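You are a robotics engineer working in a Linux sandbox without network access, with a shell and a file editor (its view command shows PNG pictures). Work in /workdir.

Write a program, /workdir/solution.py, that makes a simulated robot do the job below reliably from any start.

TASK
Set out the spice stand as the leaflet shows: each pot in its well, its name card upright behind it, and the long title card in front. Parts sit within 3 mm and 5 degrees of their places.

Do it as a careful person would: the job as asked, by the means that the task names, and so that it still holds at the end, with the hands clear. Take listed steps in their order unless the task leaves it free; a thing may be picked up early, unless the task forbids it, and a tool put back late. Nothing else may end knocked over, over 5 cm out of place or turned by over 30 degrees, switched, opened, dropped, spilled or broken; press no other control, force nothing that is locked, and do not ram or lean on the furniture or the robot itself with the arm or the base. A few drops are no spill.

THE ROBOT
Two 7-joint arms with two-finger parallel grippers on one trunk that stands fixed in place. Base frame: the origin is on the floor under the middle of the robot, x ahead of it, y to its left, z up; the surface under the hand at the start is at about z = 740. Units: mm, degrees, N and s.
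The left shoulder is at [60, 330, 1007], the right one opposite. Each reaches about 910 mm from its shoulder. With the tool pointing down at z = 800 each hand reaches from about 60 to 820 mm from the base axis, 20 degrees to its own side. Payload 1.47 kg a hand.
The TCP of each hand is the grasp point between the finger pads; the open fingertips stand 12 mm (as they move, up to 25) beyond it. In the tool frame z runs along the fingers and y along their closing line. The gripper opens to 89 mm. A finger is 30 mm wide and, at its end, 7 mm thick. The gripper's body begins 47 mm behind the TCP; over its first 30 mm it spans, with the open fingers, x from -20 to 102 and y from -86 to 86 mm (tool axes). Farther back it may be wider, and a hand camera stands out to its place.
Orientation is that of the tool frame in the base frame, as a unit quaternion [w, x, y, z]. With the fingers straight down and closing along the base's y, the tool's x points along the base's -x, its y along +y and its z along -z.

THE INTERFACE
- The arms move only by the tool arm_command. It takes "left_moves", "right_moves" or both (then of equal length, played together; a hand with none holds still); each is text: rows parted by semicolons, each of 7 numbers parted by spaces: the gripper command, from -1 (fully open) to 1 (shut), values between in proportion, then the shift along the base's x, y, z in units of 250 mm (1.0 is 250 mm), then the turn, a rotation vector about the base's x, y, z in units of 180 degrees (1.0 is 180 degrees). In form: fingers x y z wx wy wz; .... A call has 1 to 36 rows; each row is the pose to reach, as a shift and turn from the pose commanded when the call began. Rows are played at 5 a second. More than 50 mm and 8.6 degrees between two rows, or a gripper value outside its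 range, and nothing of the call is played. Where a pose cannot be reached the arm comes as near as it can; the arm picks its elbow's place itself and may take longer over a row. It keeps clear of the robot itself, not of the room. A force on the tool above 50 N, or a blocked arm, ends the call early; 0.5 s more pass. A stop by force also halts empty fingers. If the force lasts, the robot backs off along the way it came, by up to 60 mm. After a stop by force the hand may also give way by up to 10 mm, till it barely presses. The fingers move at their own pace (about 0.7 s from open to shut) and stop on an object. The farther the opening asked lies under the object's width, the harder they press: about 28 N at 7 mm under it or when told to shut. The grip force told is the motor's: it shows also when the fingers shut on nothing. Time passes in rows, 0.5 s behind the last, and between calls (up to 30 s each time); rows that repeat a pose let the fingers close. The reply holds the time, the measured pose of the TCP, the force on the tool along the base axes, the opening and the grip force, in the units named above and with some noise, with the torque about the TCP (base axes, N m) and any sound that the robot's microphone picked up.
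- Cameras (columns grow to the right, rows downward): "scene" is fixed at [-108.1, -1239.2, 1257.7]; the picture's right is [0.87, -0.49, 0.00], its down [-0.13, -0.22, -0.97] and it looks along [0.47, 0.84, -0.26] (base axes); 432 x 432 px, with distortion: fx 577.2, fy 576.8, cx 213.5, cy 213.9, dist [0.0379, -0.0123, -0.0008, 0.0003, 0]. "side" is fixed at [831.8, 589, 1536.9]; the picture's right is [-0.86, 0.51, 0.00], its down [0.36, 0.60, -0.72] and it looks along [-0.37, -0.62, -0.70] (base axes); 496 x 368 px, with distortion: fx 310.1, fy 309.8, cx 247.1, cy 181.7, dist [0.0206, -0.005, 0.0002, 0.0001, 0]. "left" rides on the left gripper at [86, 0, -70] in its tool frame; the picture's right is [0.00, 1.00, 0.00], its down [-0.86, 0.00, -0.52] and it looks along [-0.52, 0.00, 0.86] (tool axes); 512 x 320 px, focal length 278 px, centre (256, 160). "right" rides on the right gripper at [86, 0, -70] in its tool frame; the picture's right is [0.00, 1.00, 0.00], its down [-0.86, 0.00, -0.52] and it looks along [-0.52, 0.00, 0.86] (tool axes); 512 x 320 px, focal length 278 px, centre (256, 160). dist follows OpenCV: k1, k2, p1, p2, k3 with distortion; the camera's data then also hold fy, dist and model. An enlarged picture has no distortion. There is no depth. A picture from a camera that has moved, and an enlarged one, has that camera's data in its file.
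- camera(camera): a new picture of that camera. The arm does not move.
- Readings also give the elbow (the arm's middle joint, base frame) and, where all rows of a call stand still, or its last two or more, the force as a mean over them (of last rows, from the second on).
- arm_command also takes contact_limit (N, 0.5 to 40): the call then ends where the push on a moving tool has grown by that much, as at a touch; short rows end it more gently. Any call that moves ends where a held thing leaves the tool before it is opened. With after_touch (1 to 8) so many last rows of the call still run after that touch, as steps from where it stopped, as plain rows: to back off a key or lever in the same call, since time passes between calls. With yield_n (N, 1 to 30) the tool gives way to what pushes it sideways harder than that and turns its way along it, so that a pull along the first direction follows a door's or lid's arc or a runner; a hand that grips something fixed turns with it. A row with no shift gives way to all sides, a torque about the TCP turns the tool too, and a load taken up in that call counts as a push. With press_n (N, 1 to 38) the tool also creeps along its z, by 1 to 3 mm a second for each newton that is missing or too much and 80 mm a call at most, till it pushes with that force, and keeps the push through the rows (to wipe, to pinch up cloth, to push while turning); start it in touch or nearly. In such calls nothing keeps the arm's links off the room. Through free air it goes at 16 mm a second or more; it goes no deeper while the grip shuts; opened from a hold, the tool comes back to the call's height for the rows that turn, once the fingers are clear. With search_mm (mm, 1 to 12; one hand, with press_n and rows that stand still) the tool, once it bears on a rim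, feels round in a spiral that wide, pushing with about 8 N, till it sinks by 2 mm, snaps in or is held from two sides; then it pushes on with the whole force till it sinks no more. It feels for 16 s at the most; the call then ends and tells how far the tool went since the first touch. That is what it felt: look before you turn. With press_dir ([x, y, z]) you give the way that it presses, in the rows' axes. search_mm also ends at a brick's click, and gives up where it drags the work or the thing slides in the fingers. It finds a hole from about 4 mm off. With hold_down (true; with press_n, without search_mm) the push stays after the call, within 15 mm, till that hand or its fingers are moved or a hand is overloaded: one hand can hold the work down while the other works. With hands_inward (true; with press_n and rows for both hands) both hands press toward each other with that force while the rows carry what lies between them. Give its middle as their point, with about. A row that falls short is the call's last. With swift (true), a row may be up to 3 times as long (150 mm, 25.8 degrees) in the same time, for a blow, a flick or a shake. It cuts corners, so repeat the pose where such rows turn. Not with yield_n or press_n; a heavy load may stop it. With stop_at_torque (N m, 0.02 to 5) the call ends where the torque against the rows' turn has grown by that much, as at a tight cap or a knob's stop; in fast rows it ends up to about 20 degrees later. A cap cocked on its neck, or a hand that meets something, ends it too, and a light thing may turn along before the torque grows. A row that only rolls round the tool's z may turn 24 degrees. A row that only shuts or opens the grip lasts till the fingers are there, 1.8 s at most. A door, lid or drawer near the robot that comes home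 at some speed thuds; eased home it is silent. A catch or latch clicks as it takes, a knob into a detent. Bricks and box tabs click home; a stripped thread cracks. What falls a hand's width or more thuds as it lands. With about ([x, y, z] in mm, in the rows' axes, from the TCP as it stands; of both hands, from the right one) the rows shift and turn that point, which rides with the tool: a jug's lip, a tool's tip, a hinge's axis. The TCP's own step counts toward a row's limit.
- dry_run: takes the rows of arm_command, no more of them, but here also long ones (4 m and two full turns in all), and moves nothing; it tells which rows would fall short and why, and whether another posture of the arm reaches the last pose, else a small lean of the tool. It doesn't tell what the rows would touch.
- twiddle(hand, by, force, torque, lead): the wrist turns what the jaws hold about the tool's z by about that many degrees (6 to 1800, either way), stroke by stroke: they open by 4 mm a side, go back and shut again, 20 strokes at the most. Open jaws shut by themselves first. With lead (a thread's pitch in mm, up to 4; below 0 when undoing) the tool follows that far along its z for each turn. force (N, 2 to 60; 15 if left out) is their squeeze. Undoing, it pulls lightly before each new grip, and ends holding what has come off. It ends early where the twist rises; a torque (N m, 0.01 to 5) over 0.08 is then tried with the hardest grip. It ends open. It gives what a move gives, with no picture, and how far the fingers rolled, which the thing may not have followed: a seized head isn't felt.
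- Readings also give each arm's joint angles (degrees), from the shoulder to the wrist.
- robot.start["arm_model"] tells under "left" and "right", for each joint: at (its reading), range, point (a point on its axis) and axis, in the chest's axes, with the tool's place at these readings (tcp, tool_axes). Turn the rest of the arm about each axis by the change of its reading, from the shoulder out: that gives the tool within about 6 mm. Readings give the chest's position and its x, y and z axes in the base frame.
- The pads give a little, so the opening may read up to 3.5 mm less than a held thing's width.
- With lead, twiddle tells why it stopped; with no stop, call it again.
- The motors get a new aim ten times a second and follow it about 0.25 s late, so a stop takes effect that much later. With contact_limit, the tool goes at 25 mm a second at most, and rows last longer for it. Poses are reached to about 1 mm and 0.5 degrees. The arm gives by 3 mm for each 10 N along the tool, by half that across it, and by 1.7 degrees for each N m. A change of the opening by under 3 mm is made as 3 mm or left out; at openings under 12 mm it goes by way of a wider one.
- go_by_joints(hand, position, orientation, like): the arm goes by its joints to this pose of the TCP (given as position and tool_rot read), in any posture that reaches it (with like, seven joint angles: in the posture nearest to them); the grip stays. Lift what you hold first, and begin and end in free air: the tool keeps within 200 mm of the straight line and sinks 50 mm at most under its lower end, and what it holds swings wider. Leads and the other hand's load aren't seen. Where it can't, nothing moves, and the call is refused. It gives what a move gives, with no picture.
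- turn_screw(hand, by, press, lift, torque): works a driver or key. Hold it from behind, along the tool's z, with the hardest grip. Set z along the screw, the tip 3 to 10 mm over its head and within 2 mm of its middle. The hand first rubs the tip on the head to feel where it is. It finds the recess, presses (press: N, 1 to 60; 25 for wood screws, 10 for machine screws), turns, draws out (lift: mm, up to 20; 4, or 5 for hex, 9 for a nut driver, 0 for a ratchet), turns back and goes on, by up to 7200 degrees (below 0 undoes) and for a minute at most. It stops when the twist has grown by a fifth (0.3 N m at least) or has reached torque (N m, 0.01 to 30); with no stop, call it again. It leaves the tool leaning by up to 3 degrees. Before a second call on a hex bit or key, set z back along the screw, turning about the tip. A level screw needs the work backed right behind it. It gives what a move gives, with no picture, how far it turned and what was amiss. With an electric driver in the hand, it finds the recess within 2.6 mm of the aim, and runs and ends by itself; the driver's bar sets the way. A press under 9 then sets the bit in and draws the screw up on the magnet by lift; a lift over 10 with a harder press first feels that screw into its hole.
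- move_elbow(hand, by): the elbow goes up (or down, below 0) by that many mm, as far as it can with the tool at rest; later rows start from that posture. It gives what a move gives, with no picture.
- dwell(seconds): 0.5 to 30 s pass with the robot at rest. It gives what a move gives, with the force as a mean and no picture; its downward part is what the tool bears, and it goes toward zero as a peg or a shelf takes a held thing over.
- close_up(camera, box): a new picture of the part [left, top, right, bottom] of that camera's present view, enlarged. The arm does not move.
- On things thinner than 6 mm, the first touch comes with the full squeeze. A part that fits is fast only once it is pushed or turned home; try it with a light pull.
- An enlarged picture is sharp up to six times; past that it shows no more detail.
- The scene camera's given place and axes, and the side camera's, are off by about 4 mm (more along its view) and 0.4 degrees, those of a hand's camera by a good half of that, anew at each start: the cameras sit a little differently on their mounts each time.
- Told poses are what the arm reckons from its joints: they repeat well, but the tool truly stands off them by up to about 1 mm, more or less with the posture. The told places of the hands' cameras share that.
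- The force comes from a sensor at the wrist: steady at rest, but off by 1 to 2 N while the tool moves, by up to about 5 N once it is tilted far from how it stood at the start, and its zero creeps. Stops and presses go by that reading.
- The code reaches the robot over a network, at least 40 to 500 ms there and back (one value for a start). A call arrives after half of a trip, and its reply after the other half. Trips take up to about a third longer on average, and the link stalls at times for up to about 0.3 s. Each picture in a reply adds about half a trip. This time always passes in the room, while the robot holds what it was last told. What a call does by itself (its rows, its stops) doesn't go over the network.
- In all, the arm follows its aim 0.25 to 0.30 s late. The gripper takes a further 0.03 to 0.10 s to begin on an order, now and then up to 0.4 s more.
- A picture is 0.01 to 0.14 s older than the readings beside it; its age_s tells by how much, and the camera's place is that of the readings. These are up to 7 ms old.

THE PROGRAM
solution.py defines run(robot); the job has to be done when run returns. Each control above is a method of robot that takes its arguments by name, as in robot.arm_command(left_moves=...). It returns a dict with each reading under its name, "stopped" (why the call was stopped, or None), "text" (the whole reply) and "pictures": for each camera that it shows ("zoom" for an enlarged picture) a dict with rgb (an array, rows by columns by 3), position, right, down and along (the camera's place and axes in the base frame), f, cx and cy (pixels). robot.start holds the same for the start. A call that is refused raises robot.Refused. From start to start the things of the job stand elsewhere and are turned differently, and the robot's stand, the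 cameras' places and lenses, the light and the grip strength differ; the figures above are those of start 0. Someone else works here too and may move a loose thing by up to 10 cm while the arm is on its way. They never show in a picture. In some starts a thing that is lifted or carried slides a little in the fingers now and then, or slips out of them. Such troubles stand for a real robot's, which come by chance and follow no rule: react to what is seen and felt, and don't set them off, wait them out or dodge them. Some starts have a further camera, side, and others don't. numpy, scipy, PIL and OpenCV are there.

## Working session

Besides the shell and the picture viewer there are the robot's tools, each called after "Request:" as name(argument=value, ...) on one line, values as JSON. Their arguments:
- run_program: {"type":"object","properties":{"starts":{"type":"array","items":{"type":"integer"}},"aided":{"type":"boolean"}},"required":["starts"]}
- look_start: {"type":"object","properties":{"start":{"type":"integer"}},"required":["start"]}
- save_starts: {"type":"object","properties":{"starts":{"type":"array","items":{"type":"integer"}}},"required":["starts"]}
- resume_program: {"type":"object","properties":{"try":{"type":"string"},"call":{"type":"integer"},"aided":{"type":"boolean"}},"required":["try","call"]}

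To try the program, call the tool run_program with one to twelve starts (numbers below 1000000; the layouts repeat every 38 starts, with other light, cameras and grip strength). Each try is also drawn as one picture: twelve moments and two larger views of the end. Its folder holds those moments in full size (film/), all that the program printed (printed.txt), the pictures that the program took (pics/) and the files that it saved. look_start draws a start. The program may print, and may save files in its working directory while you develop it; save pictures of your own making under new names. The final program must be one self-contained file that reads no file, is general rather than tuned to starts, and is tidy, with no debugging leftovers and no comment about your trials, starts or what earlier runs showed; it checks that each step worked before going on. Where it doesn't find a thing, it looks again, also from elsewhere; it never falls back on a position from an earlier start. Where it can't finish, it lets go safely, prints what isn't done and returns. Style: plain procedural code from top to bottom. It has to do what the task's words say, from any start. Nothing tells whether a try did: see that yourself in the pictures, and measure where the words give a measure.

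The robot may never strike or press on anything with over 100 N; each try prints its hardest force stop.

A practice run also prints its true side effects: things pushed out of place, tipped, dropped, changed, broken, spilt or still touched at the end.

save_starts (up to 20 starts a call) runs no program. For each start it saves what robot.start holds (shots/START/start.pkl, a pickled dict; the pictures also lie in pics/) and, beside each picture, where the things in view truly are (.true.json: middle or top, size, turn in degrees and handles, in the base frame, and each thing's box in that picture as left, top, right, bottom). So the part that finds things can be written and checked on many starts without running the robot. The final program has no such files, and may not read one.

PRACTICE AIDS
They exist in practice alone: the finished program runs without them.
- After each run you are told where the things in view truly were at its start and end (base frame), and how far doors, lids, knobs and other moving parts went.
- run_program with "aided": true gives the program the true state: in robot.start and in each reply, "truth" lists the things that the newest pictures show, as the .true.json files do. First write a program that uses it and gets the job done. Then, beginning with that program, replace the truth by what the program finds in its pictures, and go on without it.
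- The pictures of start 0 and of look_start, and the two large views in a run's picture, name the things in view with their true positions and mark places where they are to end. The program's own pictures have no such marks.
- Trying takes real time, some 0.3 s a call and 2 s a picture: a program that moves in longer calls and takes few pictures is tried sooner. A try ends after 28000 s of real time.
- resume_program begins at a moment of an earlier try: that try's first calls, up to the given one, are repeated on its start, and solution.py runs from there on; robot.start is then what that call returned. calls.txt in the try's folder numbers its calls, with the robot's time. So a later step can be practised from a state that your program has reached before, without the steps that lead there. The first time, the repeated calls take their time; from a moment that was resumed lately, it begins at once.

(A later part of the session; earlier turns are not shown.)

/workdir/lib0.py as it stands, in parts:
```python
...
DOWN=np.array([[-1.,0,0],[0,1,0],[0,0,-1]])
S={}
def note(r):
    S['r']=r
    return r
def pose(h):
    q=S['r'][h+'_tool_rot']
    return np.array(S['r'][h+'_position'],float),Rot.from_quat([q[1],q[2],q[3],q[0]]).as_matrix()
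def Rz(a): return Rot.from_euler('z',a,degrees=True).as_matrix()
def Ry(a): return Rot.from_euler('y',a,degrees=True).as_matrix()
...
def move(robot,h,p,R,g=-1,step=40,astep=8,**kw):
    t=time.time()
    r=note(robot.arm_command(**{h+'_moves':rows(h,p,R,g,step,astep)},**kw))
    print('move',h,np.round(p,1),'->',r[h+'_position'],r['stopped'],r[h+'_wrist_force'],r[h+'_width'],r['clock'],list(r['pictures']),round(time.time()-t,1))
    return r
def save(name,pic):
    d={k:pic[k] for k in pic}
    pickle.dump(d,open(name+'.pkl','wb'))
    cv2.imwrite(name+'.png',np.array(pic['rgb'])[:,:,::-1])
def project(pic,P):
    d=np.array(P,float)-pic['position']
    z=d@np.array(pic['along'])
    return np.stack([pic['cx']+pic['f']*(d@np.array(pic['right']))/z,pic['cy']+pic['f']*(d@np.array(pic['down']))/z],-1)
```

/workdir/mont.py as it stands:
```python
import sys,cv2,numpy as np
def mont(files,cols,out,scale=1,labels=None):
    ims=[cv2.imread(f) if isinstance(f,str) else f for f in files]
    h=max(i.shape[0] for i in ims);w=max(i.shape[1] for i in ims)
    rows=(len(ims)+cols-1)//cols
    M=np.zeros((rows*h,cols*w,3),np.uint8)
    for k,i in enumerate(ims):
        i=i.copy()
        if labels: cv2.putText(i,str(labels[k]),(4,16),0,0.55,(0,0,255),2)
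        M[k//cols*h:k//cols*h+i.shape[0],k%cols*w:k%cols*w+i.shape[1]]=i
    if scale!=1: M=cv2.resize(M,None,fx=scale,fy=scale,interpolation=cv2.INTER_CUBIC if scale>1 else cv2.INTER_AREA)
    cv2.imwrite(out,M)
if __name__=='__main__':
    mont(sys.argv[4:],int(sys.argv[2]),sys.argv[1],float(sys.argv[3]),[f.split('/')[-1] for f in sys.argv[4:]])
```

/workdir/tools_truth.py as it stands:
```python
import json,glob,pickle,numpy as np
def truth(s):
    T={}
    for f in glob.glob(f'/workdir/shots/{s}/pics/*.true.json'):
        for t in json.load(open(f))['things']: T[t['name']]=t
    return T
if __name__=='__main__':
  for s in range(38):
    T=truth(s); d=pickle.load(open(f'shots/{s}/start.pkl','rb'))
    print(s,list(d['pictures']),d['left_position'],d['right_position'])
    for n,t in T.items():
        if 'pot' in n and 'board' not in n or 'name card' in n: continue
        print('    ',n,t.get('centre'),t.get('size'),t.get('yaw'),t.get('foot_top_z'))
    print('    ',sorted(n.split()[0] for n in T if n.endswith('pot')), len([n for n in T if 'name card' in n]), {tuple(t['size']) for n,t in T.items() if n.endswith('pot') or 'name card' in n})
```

View /workdir/v/a.png

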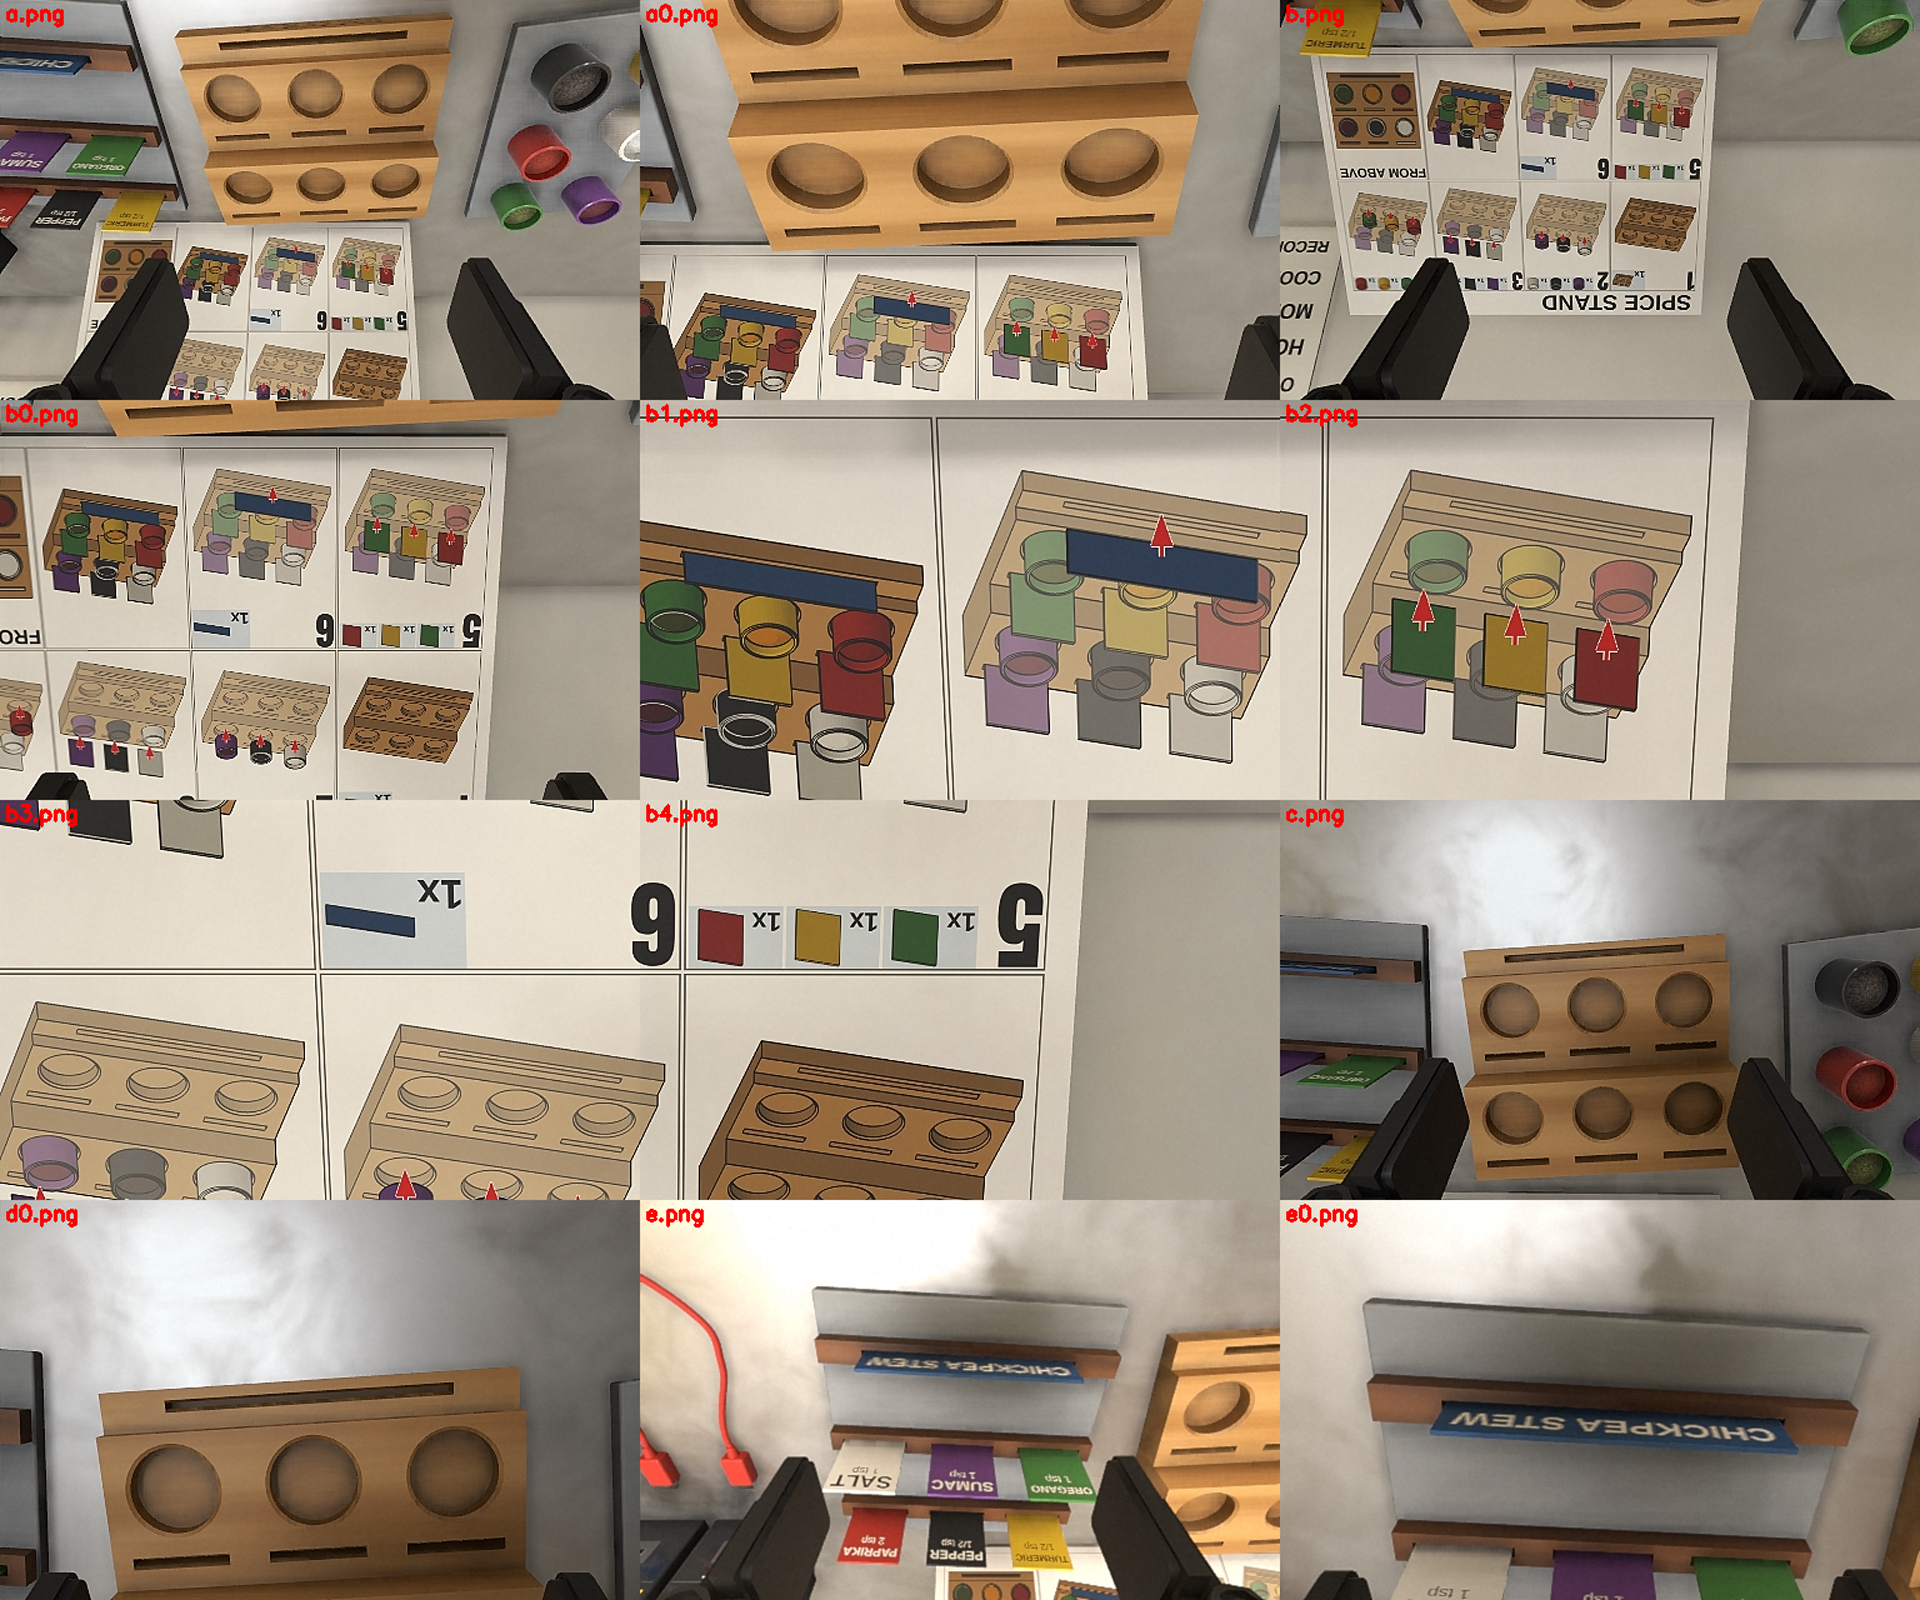

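View /workdir/runs/004_start0/film.png

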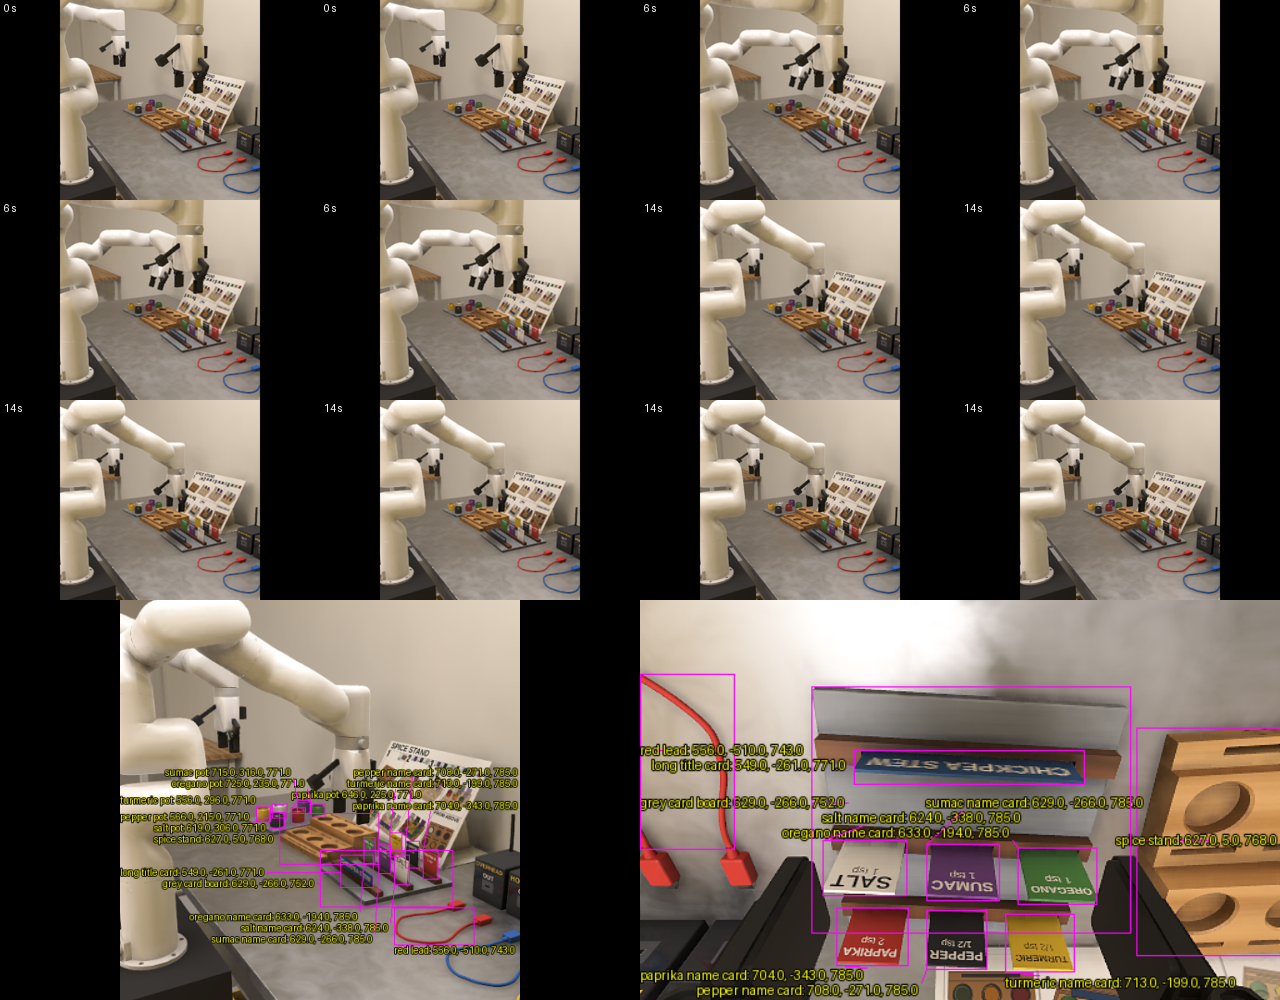

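```bash
cd /workdir; python3 - <<'E'
from tools_truth import *
np.set_printoptions(suppress=True,linewidth=200)
def loc(t,c):
    a=np.radians(c['yaw']);d=np.array(t['centre'][:2])-c['centre'][:2]
    return np.round([d[0]*np.cos(a)+d[1]*np.sin(a),-d[0]*np.sin(a)+d[1]*np.cos(a)]).astype(int).tolist()
N=['salt','pepper','sumac','paprika','turmeric','oregano']
for s in range(38):
    T=truth(s)
    c=T['sumac name card']
    print(s,c['centre'][:2],{T[n+' name card']['yaw'] for n in N}|{T['long title card']['yaw']},[loc(T[n+' name card'],c) for n in N] if s<3 or s>35 else '', [[int(v) for v in T[n+' pot']['centre'][:2]] for n in N],{T[n+' pot']['yaw'] for n in N})
E
cat > prog.py <<'E'
def zoom(robot,h,name,P,w):
    pic=robot.camera(camera=h)['pictures'][h] if 'pic' not in S else S['pic']
    u=project(pic,P); 
    b=[u[0]-w/2,u[1]-w*5/16,u[0]+w/2,u[1]+w*5/16]
    try: save(name,robot.close_up(camera=h,box=[int(round(v)) for v in b])['pictures']['zoom'])
    except robot.Refused as e: print(name,e)
def shot(robot,h,name):
    robot.dwell(seconds=0.5)
    S['pic']=robot.camera(camera=h)['pictures'][h]; save(name,S['pic'])
def run(robot):
    note(robot.start)
    T={t['name']:t for t in robot.start['truth']}
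    c=np.array(T['spice stand']['centre']); c[2]=0; Q=Rz(T['spice stand']['yaw'])
    L=lambda x,y,z: c+Q@[x,y,z]
    move(robot,'left',[c[0]-60,c[1],900],DOWN)
    shot(robot,'left','a'); zoom(robot,'left','a0',L(0,-83,760),88);zoom(robot,'left','a1',L(-75,-70,760),88);zoom(robot,'left','a2',L(0,-20,770),88);zoom(robot,'left','a3',L(0,60,796),88)
    move(robot,'left',[c[0]+30,c[1]+10,880],Rz(-90)@DOWN)
    shot(robot,'left','b'); zoom(robot,'left','b0',L(-70,-83,760),88);zoom(robot,'left','b1',L(-70,0,770),88);zoom(robot,'left','b2',L(-70,83,796),88)
    move(robot,'left',[c[0],c[1]+120,900],Rz(-90)@DOWN)
    shot(robot,'left','c'); zoom(robot,'left','c0',L(-100,0,760),300)
    move(robot,'left',[c[0]+10,c[1]+200,900],Rz(-90)@Ry(-25)@DOWN)
    shot(robot,'left','d'); zoom(robot,'left','d0',L(-111,0,765),256)
    p=np.array(T['turmeric pot']['centre'])
    move(robot,'left',[p[0]-60,p[1],880],DOWN)
    shot(robot,'left','e'); zoom(robot,'left','e0',p,128)
    move(robot,'left',[450,300,1000],DOWN)
    c=np.array(T['sumac name card']['centre'])
    move(robot,'right',[c[0]-100,c[1],950],DOWN)
    move(robot,'right',[c[0],c[1]-50,900],Rz(90)@DOWN,g=0.5)
    shot(robot,'right','f'); zoom(robot,'right','f0',T['salt name card']['centre'],160)
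    move(robot,'right',[c[0]+50,c[1]-50,900],Rz(90)@DOWN,g=1)
    move(robot,'right',[c[0]+50,c[1]-50,900],Rz(90)@DOWN,g=1)
    shot(robot,'right','g'); zoom(robot,'right','g0',T['salt name card']['centre'],160)
    for cam in ['scene','side']:
        pic=robot.camera(camera=cam)['pictures'][cam]; save('h'+cam,pic)
        u=project(pic,pose('right')[0]+[0,0,50]); w=70 if cam=='scene' else 45
        save('h0'+cam,robot.close_up(camera=cam,box=[int(u[0]-w),int(u[1]-w),int(u[0]+w),int(u[1]+w)])['pictures']['zoom'])
    move(robot,'right',[c[0]-60,c[1]-50,1000],DOWN,g=-1)
    move(robot,'right',[620,-30,1000],Ry(-35)@DOWN,g=-1)
    shot(robot,'right','i'); 
    save('i0',robot.close_up(camera='right',box=[110,30,400,250])['pictures']['zoom'])
    print(robot.dry_run(right_moves='-1 0.8 0.2 -0.2 0 0.2 0')['text'])
E
cat lib0.py prog.py > solution.py
```

```text
0 [629.0, -266.0] {-94.0} [[72, 0], [-1, 79], [0, 0], [72, 80], [-73, 79], [-72, -1]] [[619, 306], [566, 215], [715, 316], [646, 225], [556, 296], [725, 235]] {-83.0}
1 [686.0, -217.0] {-86.0} [[72, -1], [1, 80], [0, 0], [72, 79], [-72, 80], [-72, 0]] [[696, 344], [618, 261], [776, 345], [698, 262], [616, 342], [781, 257]] {-99.0, -89.0}
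2 [616.0, -131.0] {-95.0} [[72, 0], [-1, 80], [0, 0], [71, 81], [-73, 80], [-72, 0]] [[597, 404], [550, 302], [701, 416], [628, 319], [519, 392], [706, 336]] {160.0, -78.0, -77.0, -169.0}
3 [667.0, -317.0] {-84.0}  [[681, 240], [617, 143], [769, 240], [684, 160], [610, 225], [777, 158]] {82.0, -85.0, 70.0}
4 [656.0, -296.0] {-99.0}  [[687, 251], [596, 191], [766, 240], [675, 170], [607, 263], [750, 174]] {-98.0, 23.0}
5 [687.0, -247.0] {-84.0}  [[684, 312], [592, 247], [760, 290], [660, 234], [607, 335], [737, 211]] {85.0, -107.0}
6 [692.0, -214.0] {-90.0}  [[683, 352], [612, 262], [751, 352], [676, 275], [604, 344], [782, 278]] {161.0, -84.0, -151.0, -164.0}
7 [686.0, -321.0] {-91.0}  [[661, 270], [576, 193], [752, 284], [656, 188], [581, 275], [735, 183]] {-94.0, 95.0}
8 [686.0, -201.0] {-85.0}  [[683, 344], [588, 304], [758, 328], [665, 284], [608, 384], [738, 253]] {-104.0, 74.0, 123.0, -108.0}
9 [606.0, -366.0] {-92.0}  [[633, 182], [559, 95], [712, 188], [639, 100], [553, 176], [699, 125]] {-86.0, -73.0}
10 [690.0, -290.0] {-93.0}  [[671, 255], [584, 180], [751, 248], [664, 173], [591, 262], [743, 166]] {-95.0}
11 [605.0, -348.0] {-93.0}  [[619, 192], [539, 110], [710, 192], [613, 124], [539, 192], [699, 110]] {-120.0, -91.0, -90.0}
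12 [665.0, -302.0] {-101.0}  [[652, 244], [586, 150], [744, 265], [665, 163], [573, 231], [744, 175]] {-31.0, -81.0}
13 [629.0, -233.0] {-86.0}  [[620, 305], [547, 217], [700, 312], [627, 224], [541, 299], [707, 230]] {-85.0}
14 [662.0, -339.0] {-87.0}  [[690, 209], [605, 132], [755, 195], [685, 127], [610, 214], [765, 123]] {-93.0, -107.0}
15 [678.0, -282.0] {-88.0}  [[680, 250], [600, 168], [760, 250], [692, 182], [600, 250], [760, 168]] {1.0, -90.0}
16 [621.0, -226.0] {-85.0}  [[629, 345], [549, 264], [709, 345], [629, 263], [549, 346], [692, 283]] {-87.0, -90.0}
17 [693.0, -300.0] {-87.0}  [[677, 253], [593, 200], [756, 237], [661, 172], [599, 268], [740, 157]] {-101.0, 7.0}
18 [622.0, -266.0] {-87.0}  [[640, 300], [562, 216], [720, 302], [642, 218], [552, 285], [722, 220]] {-40.0, -89.0}
19 [633.0, -174.0] {-93.0}  [[637, 391], [544, 324], [716, 377], [622, 310], [558, 405], [685, 287]] {-100.0, -9.0}
20 [677.0, -229.0] {-83.0}  [[664, 347], [586, 269], [736, 368], [666, 278], [577, 351], [745, 287]] {-151.0, -84.0}
21 [670.0, -190.0] {-88.0}  [[695, 358], [595, 287], [775, 357], [693, 276], [615, 360], [773, 275]] {-91.0, 94.0}
22 [636.0, -137.0] {-87.0}  [[657, 397], [546, 342], [719, 389], [624, 326], [563, 423], [702, 309]] {-102.0, 159.0}
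23 [673.0, -313.0] {-81.0}  [[678, 252], [605, 155], [758, 247], [673, 170], [599, 257], [753, 165]] {-94.0, 109.0}
24 [617.0, -276.0] {-87.0}  [[630, 304], [542, 234], [707, 283], [608, 225], [553, 325], [685, 204]] {-91.0, -106.0}
25 [682.0, -299.0] {-83.0}  [[679, 240], [599, 157], [759, 240], [679, 158], [604, 260], [759, 158]] {-90.0, 175.0}
26 [625.0, -196.0] {-81.0}  [[652, 349], [572, 267], [732, 349], [636, 245], [572, 349], [743, 254]] {110.0, -90.0, 7.0}
27 [620.0, -268.0] {-86.0}  [[609, 289], [527, 209], [689, 287], [607, 207], [536, 285], [688, 218]] {83.0, -179.0, -91.0}
28 [657.0, -199.0] {-93.0}  [[666, 346], [600, 252], [745, 359], [689, 249], [587, 333], [758, 278]] {-35.0, -81.0}
29 [637.0, -251.0] {-97.0}  [[643, 282], [563, 200], [723, 282], [643, 200], [563, 282], [723, 200]] {-90.0}
30 [656.0, -284.0] {-91.0}  [[648, 260], [579, 189], [742, 264], [665, 178], [582, 257], [745, 182]] {-88.0, 114.0, 127.0}
31 [673.0, -342.0] {-101.0}  [[680, 200], [602, 116], [751, 190], [682, 118], [600, 198], [762, 120]] {47.0, -89.0}
32 [686.0, -137.0] {-95.0}  [[655, 386], [584, 296], [743, 399], [663, 305], [575, 378], [743, 313]] {-84.0, 39.0}
33 [685.0, -202.0] {-83.0}  [[664, 349], [581, 250], [761, 375], [677, 267], [585, 337], [768, 267]] {-103.0, 34.0, -82.0, -89.0}
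34 [627.0, -194.0] {-91.0}  [[651, 328], [543, 265], [718, 323], [623, 259], [562, 355], [713, 232]] {-168.0, -31.0, -102.0, 13.0}
35 [640.0, -203.0] {-85.0}  [[645, 356], [567, 276], [721, 369], [652, 271], [561, 358], [726, 287]] {-56.0, -86.0, 165.0}
36 [671.0, -366.0] {-96.0} [[72, 1], [0, 80], [0, 0], [72, 80], [-72, 80], [-71, 0]] [[672, 208], [609, 122], [759, 190], [673, 135], [608, 204], [769, 124]] {0.0, 175.0, 114.0, -89.0}
37 [669.0, -288.0] {-90.0} [[72, 1], [-1, 80], [0, 0], [71, 81], [-73, 80], [-72, 0]] [[660, 248], [582, 164], [730, 247], [662, 166], [572, 230], [742, 168]] {37.0, -74.0, -89.0}
```

Request:
run_program(starts=[0], aided=true)

```text
start 0: the program ran to its end; ended at 35 s after 46 calls; force stops 0; side effects: none; picture: runs/005_start0/film.png
truly, at the start (base frame, mm): spice stand middle [627.0, 5.0, 768.0], turned -86.0 degrees; paprika pot middle [646.0, 225.0, 771.0], turned -83.0 degrees; paprika name card middle [704.0, -343.0, 785.0], turned -94.0 degrees; turmeric pot middle [556.0, 296.0, 771.0], turned -83.0 degrees; turmeric name card middle [713.0, -199.0, 785.0], turned -94.0 degrees; oregano pot middle [725.0, 235.0, 771.0], turned -83.0 degrees; oregano name card middle [633.0, -194.0, 785.0], turned -94.0 degrees; salt pot middle [619.0, 306.0, 771.0], turned -83.0 degrees; salt name card middle [624.0, -338.0, 785.0], turned -94.0 degrees; pepper pot middle [566.0, 215.0, 771.0], turned -83.0 degrees; pepper name card middle [708.0, -271.0, 785.0], turned -94.0 degrees; sumac pot middle [715.0, 316.0, 771.0], turned -83.0 degrees; sumac name card middle [629.0, -266.0, 785.0], turned -94.0 degrees; long title card middle [549.0, -261.0, 771.0], turned -94.0 degrees; grey pot board middle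 [641.0, 265.0, 746.0], turned -83.0 degrees; blue lead middle [556.0, -660.0, 743.0]
truly, at the end (base frame, mm): spice stand middle [627.0, 5.0, 768.0], turned -86.0 degrees; paprika pot middle [646.0, 225.0, 771.0], turned -83.0 degrees; paprika name card middle [704.0, -343.0, 785.0], turned -94.0 degrees; turmeric pot middle [556.0, 296.0, 771.0], turned -83.0 degrees; turmeric name card middle [713.0, -199.0, 785.0], turned -94.0 degrees; oregano pot middle [725.0, 235.0, 771.0], turned -83.0 degrees; oregano name card middle [633.0, -194.0, 785.0], turned -94.0 degrees; salt pot middle [619.0, 306.0, 771.0], turned -83.0 degrees; salt name card middle [624.0, -338.0, 785.0], turned -94.0 degrees; pepper pot middle [566.0, 215.0, 771.0], turned -83.0 degrees; pepper name card middle [708.0, -271.0, 785.0], turned -94.0 degrees; sumac pot middle [715.0, 316.0, 771.0], turned -83.0 degrees; sumac name card middle [629.0, -266.0, 785.0], turned -94.0 degrees; long title card middle [549.0, -261.0, 771.0], turned -94.0 degrees; spice stand leaflet middle [881.0, -84.0, 873.0], turned -90.0 degrees; grey pot board middle [641.0, 265.0, 746.0], turned -83.0 degrees
move left [567.   5. 900.] -> [567.2, 5.6, 901.2] None [0.1, 0.0, 0.0] 88.7 2.7 [] 0.8
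move left [657.  15. 880.] -> [622.4, 11.3, 887.4] None [0.0, -0.4, -0.5] 88.7 6.4 [] 0.7
b0 -52 is not a number from 0 to 320
move left [627. 125. 900.] -> [621.4, 14.8, 888.7] None [-0.2, -0.6, -0.3] 88.7 8.5 [] 0.3
c0 -80 is not a number from 0 to 320
move left [637. 205. 900.] -> [621.9, 17.9, 887.3] None [0.1, -0.1, 0.2] 88.7 11.3 [] 0.5
d0 -80 is not a number from 0 to 320
move left [496. 296. 880.] -> [495.8, 295.8, 880.0] None [0.3, -0.3, 0.2] 88.7 14.8 [] 0.7
move left [ 450  300 1000] -> [449.8, 300.1, 1000.6] None [0.1, -0.2, -0.1] 88.7 17.4 [] 0.4
move right [ 529. -266.  950.] -> [528.9, -266.6, 950.0] None [0.5, 0.2, -0.1] 88.7 20.4 [] 0.9
move right [ 629. -316.  900.] -> [628.7, -315.1, 899.9] None [0.3, -0.2, 0.2] 22.9 23.5 [] 0.9
move right [ 679. -316.  900.] -> [678.9, -316.4, 899.5] None [0.2, 0.2, 0.2] 0.0 25.7 [] 0.4
move right [ 679. -316.  900.] -> [679.5, -315.5, 900.8] None [0.8, 0.2, 0.1] 0.0 26.5 [] 0.3
move right [ 569. -316. 1000.] -> [568.3, -317.0, 999.9] None [0.5, -0.2, -0.2] 88.7 31.0 [] 0.8
move right [ 620  -30 1000] -> [621.4, -29.8, 999.6] None [0.5, 0.1, 0.3] 88.7 33.2 [] 0.6
right hand would fall short: row 1 (row 1: joint 7 at its end (1 is at the shoulder); short by 153.0 mm and 26.0 degrees; no clear posture reaches the last pose from here)
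```

```bash
cd /workdir/runs/005_start0; python3 ../../mont.py ../../v/a.png 3 1.25 a.png a0.png a1.png a2.png a3.png e0.png f.png f0.png g.png g0.png i.png i0.png;  python3 ../../mont.py ../../v/b.png 4 1 hscene.png h0scene.png hside.png h0side.png
```

```text
(no output)
```

View /workdir/v/a.png

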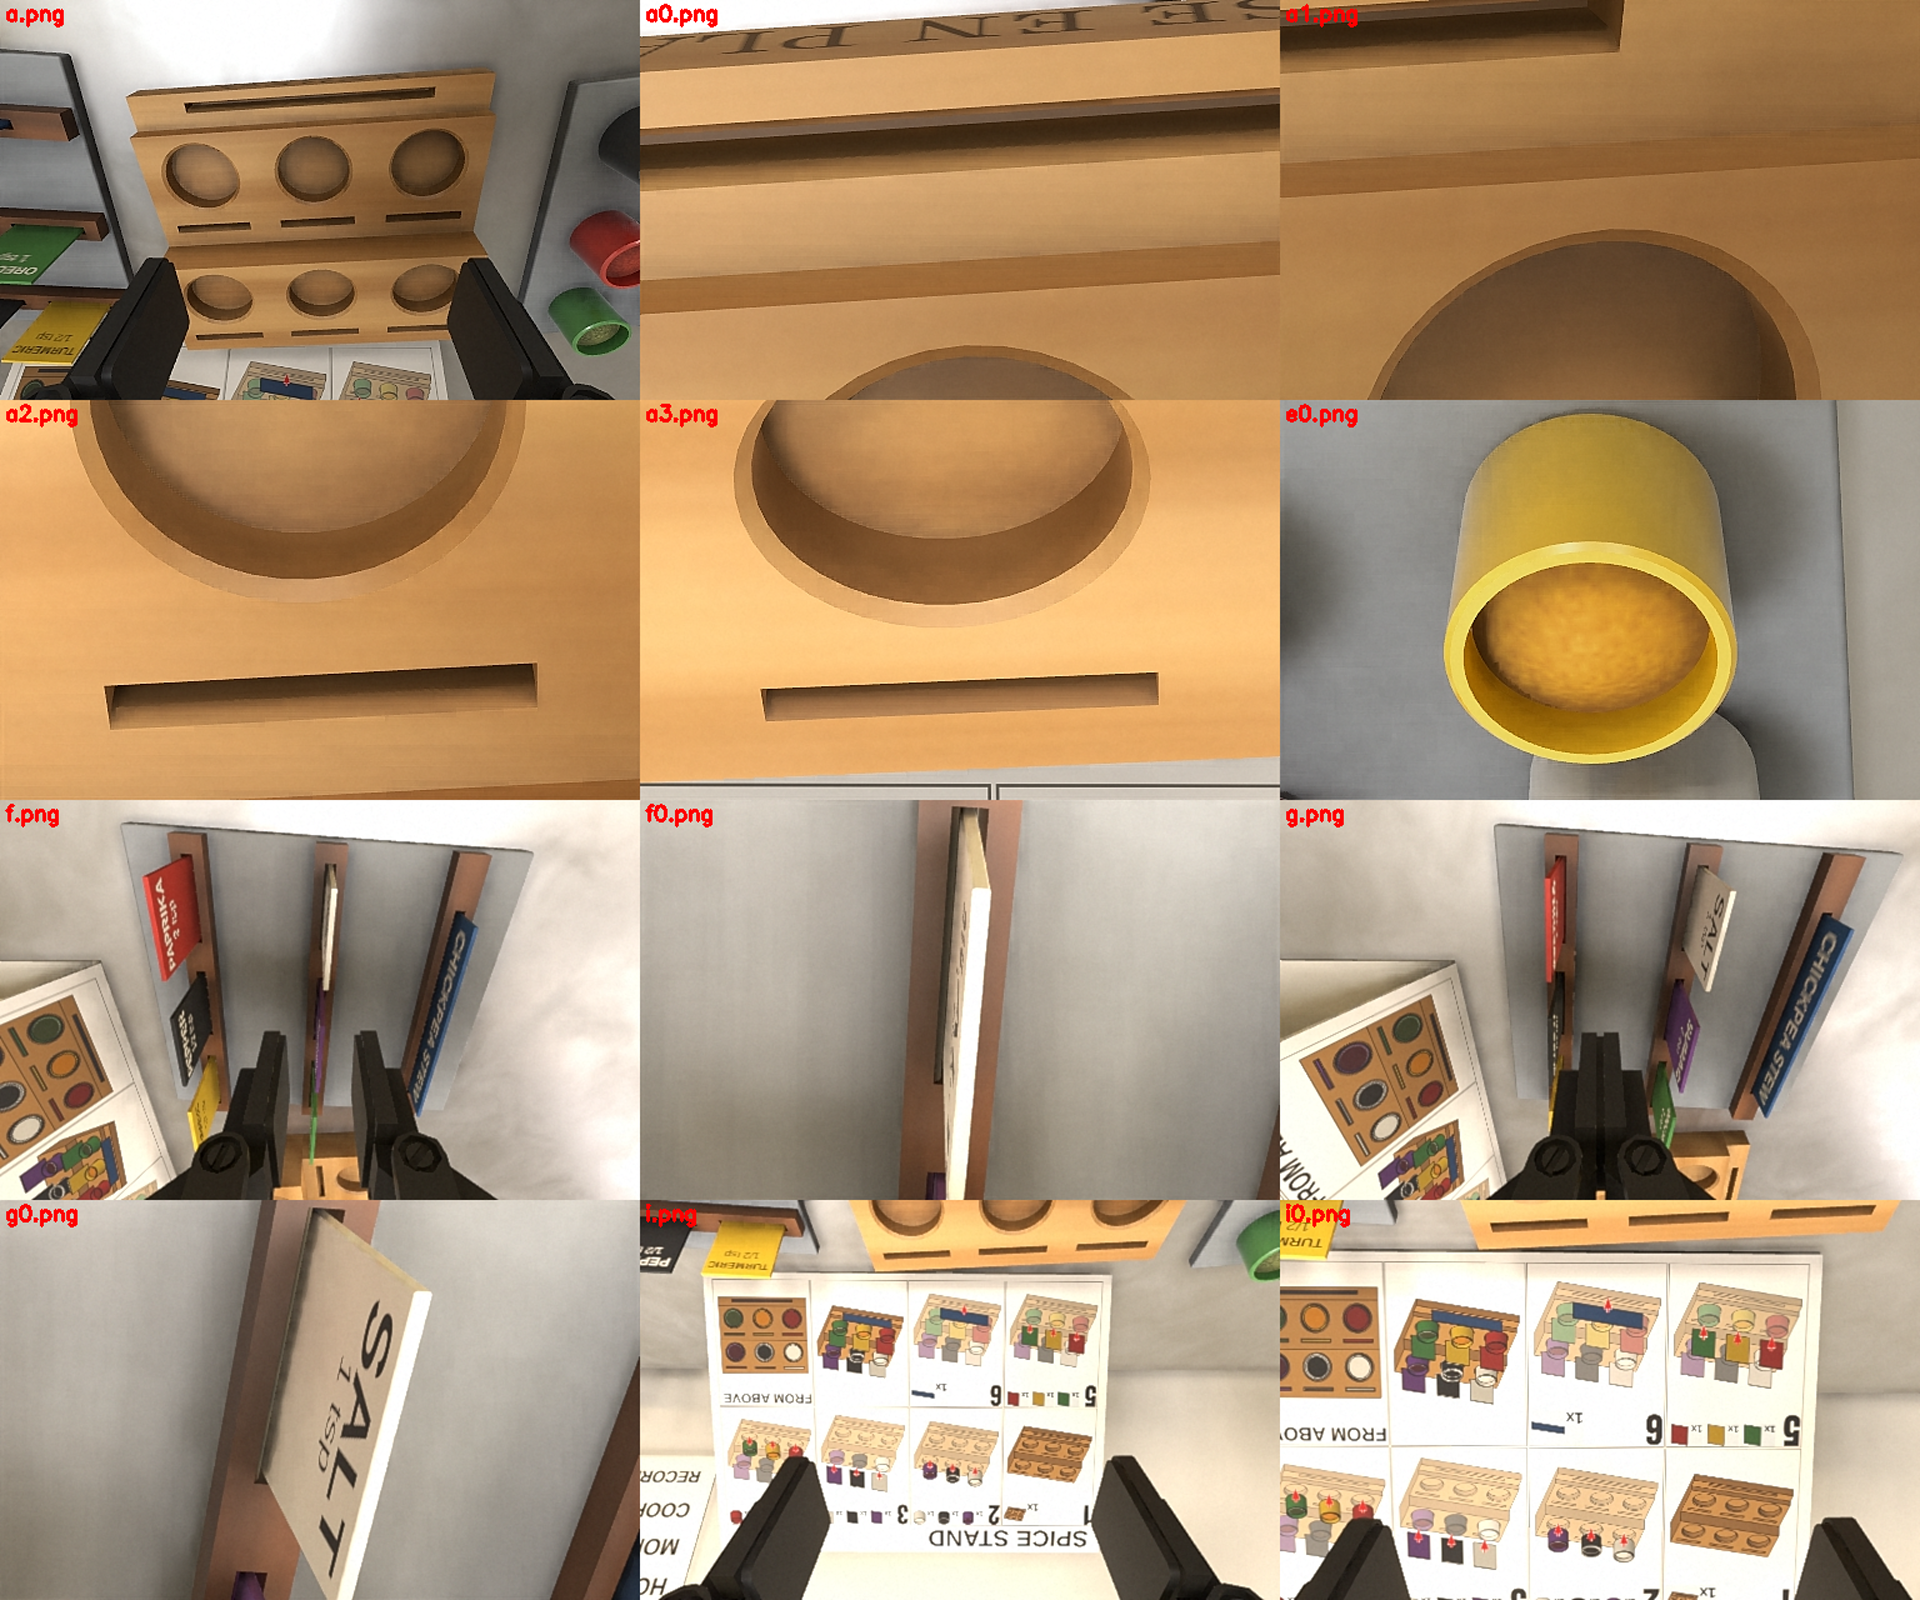

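View /workdir/v/b.png

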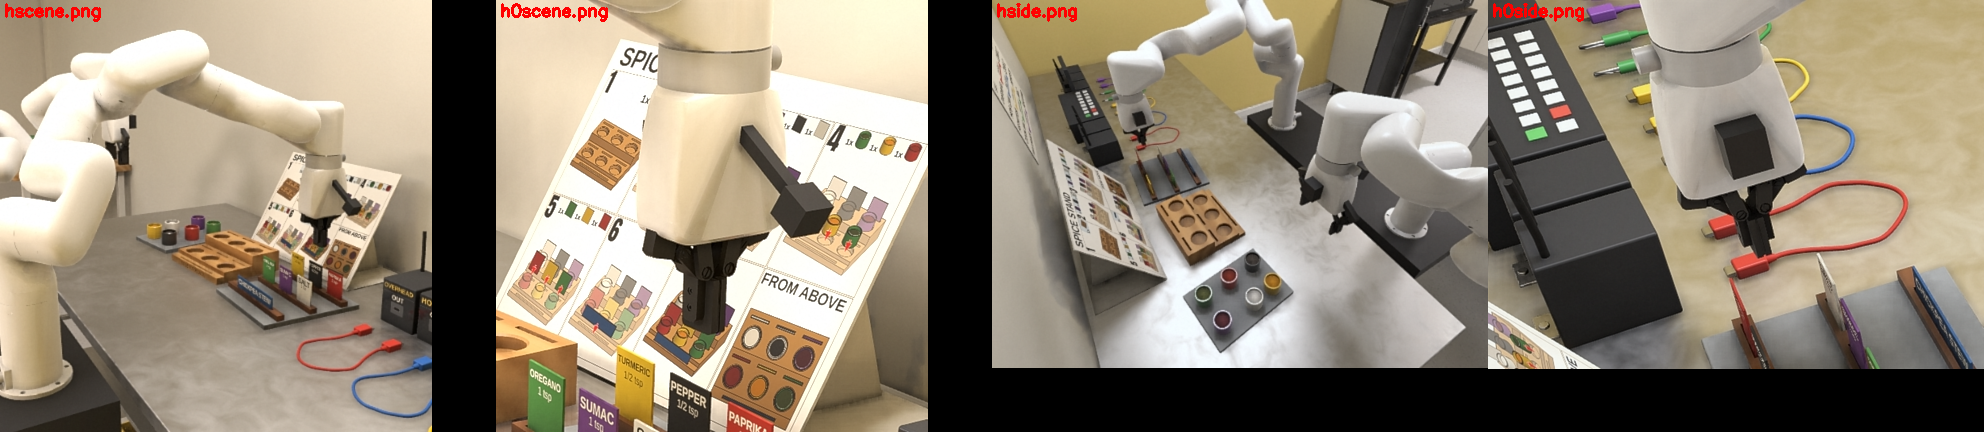

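```bash
cd /workdir; cat > rect.py <<'E'
from lib0 import *
def load(f): return pickle.load(open(f+'.pkl','rb'))
def rect(pic,c,yaw,z,xr,yr,s):
    xs=np.arange(xr[0],xr[1],1/s); ys=np.arange(yr[1],yr[0],-1/s)
    X,Y=np.meshgrid(xs,ys); P=np.stack([X,Y,0*X+z],-1)@Rz(yaw).T+[c[0],c[1],0]
    u=project(pic,P).astype(np.float32)
    im=cv2.remap(np.ascontiguousarray(pic['rgb'][:,:,::-1]),u[...,0]-0.5,u[...,1]-0.5,cv2.INTER_CUBIC)
    for x in range(int(xr[0]//10*10),int(xr[1]),10):
        cv2.line(im,(int((x-xr[0])*s),0),(int((x-xr[0])*s),8 if x%50 else 20),(255,0,0),1)
    for y in range(int(yr[0]//10*10),int(yr[1]),10):
        cv2.line(im,(0,int((yr[1]-y)*s)),(8 if y%50 else 20,int((yr[1]-y)*s)),(255,0,0),1)
    return im
E
python3 - <<'E'
from rect import *; from mont import mont
ims=[]
for f in ['runs/005_start0/a','runs/004_start0/c','runs/005_start0/b']:
    p=load(f)
    for z in [760,770,796]:
        ims.append(rect(p,[627,5],-86,z,[-120,120],[-105,105],2.5))
mont(ims,3,'v/a.png')
E
```

```text
(no output)
```

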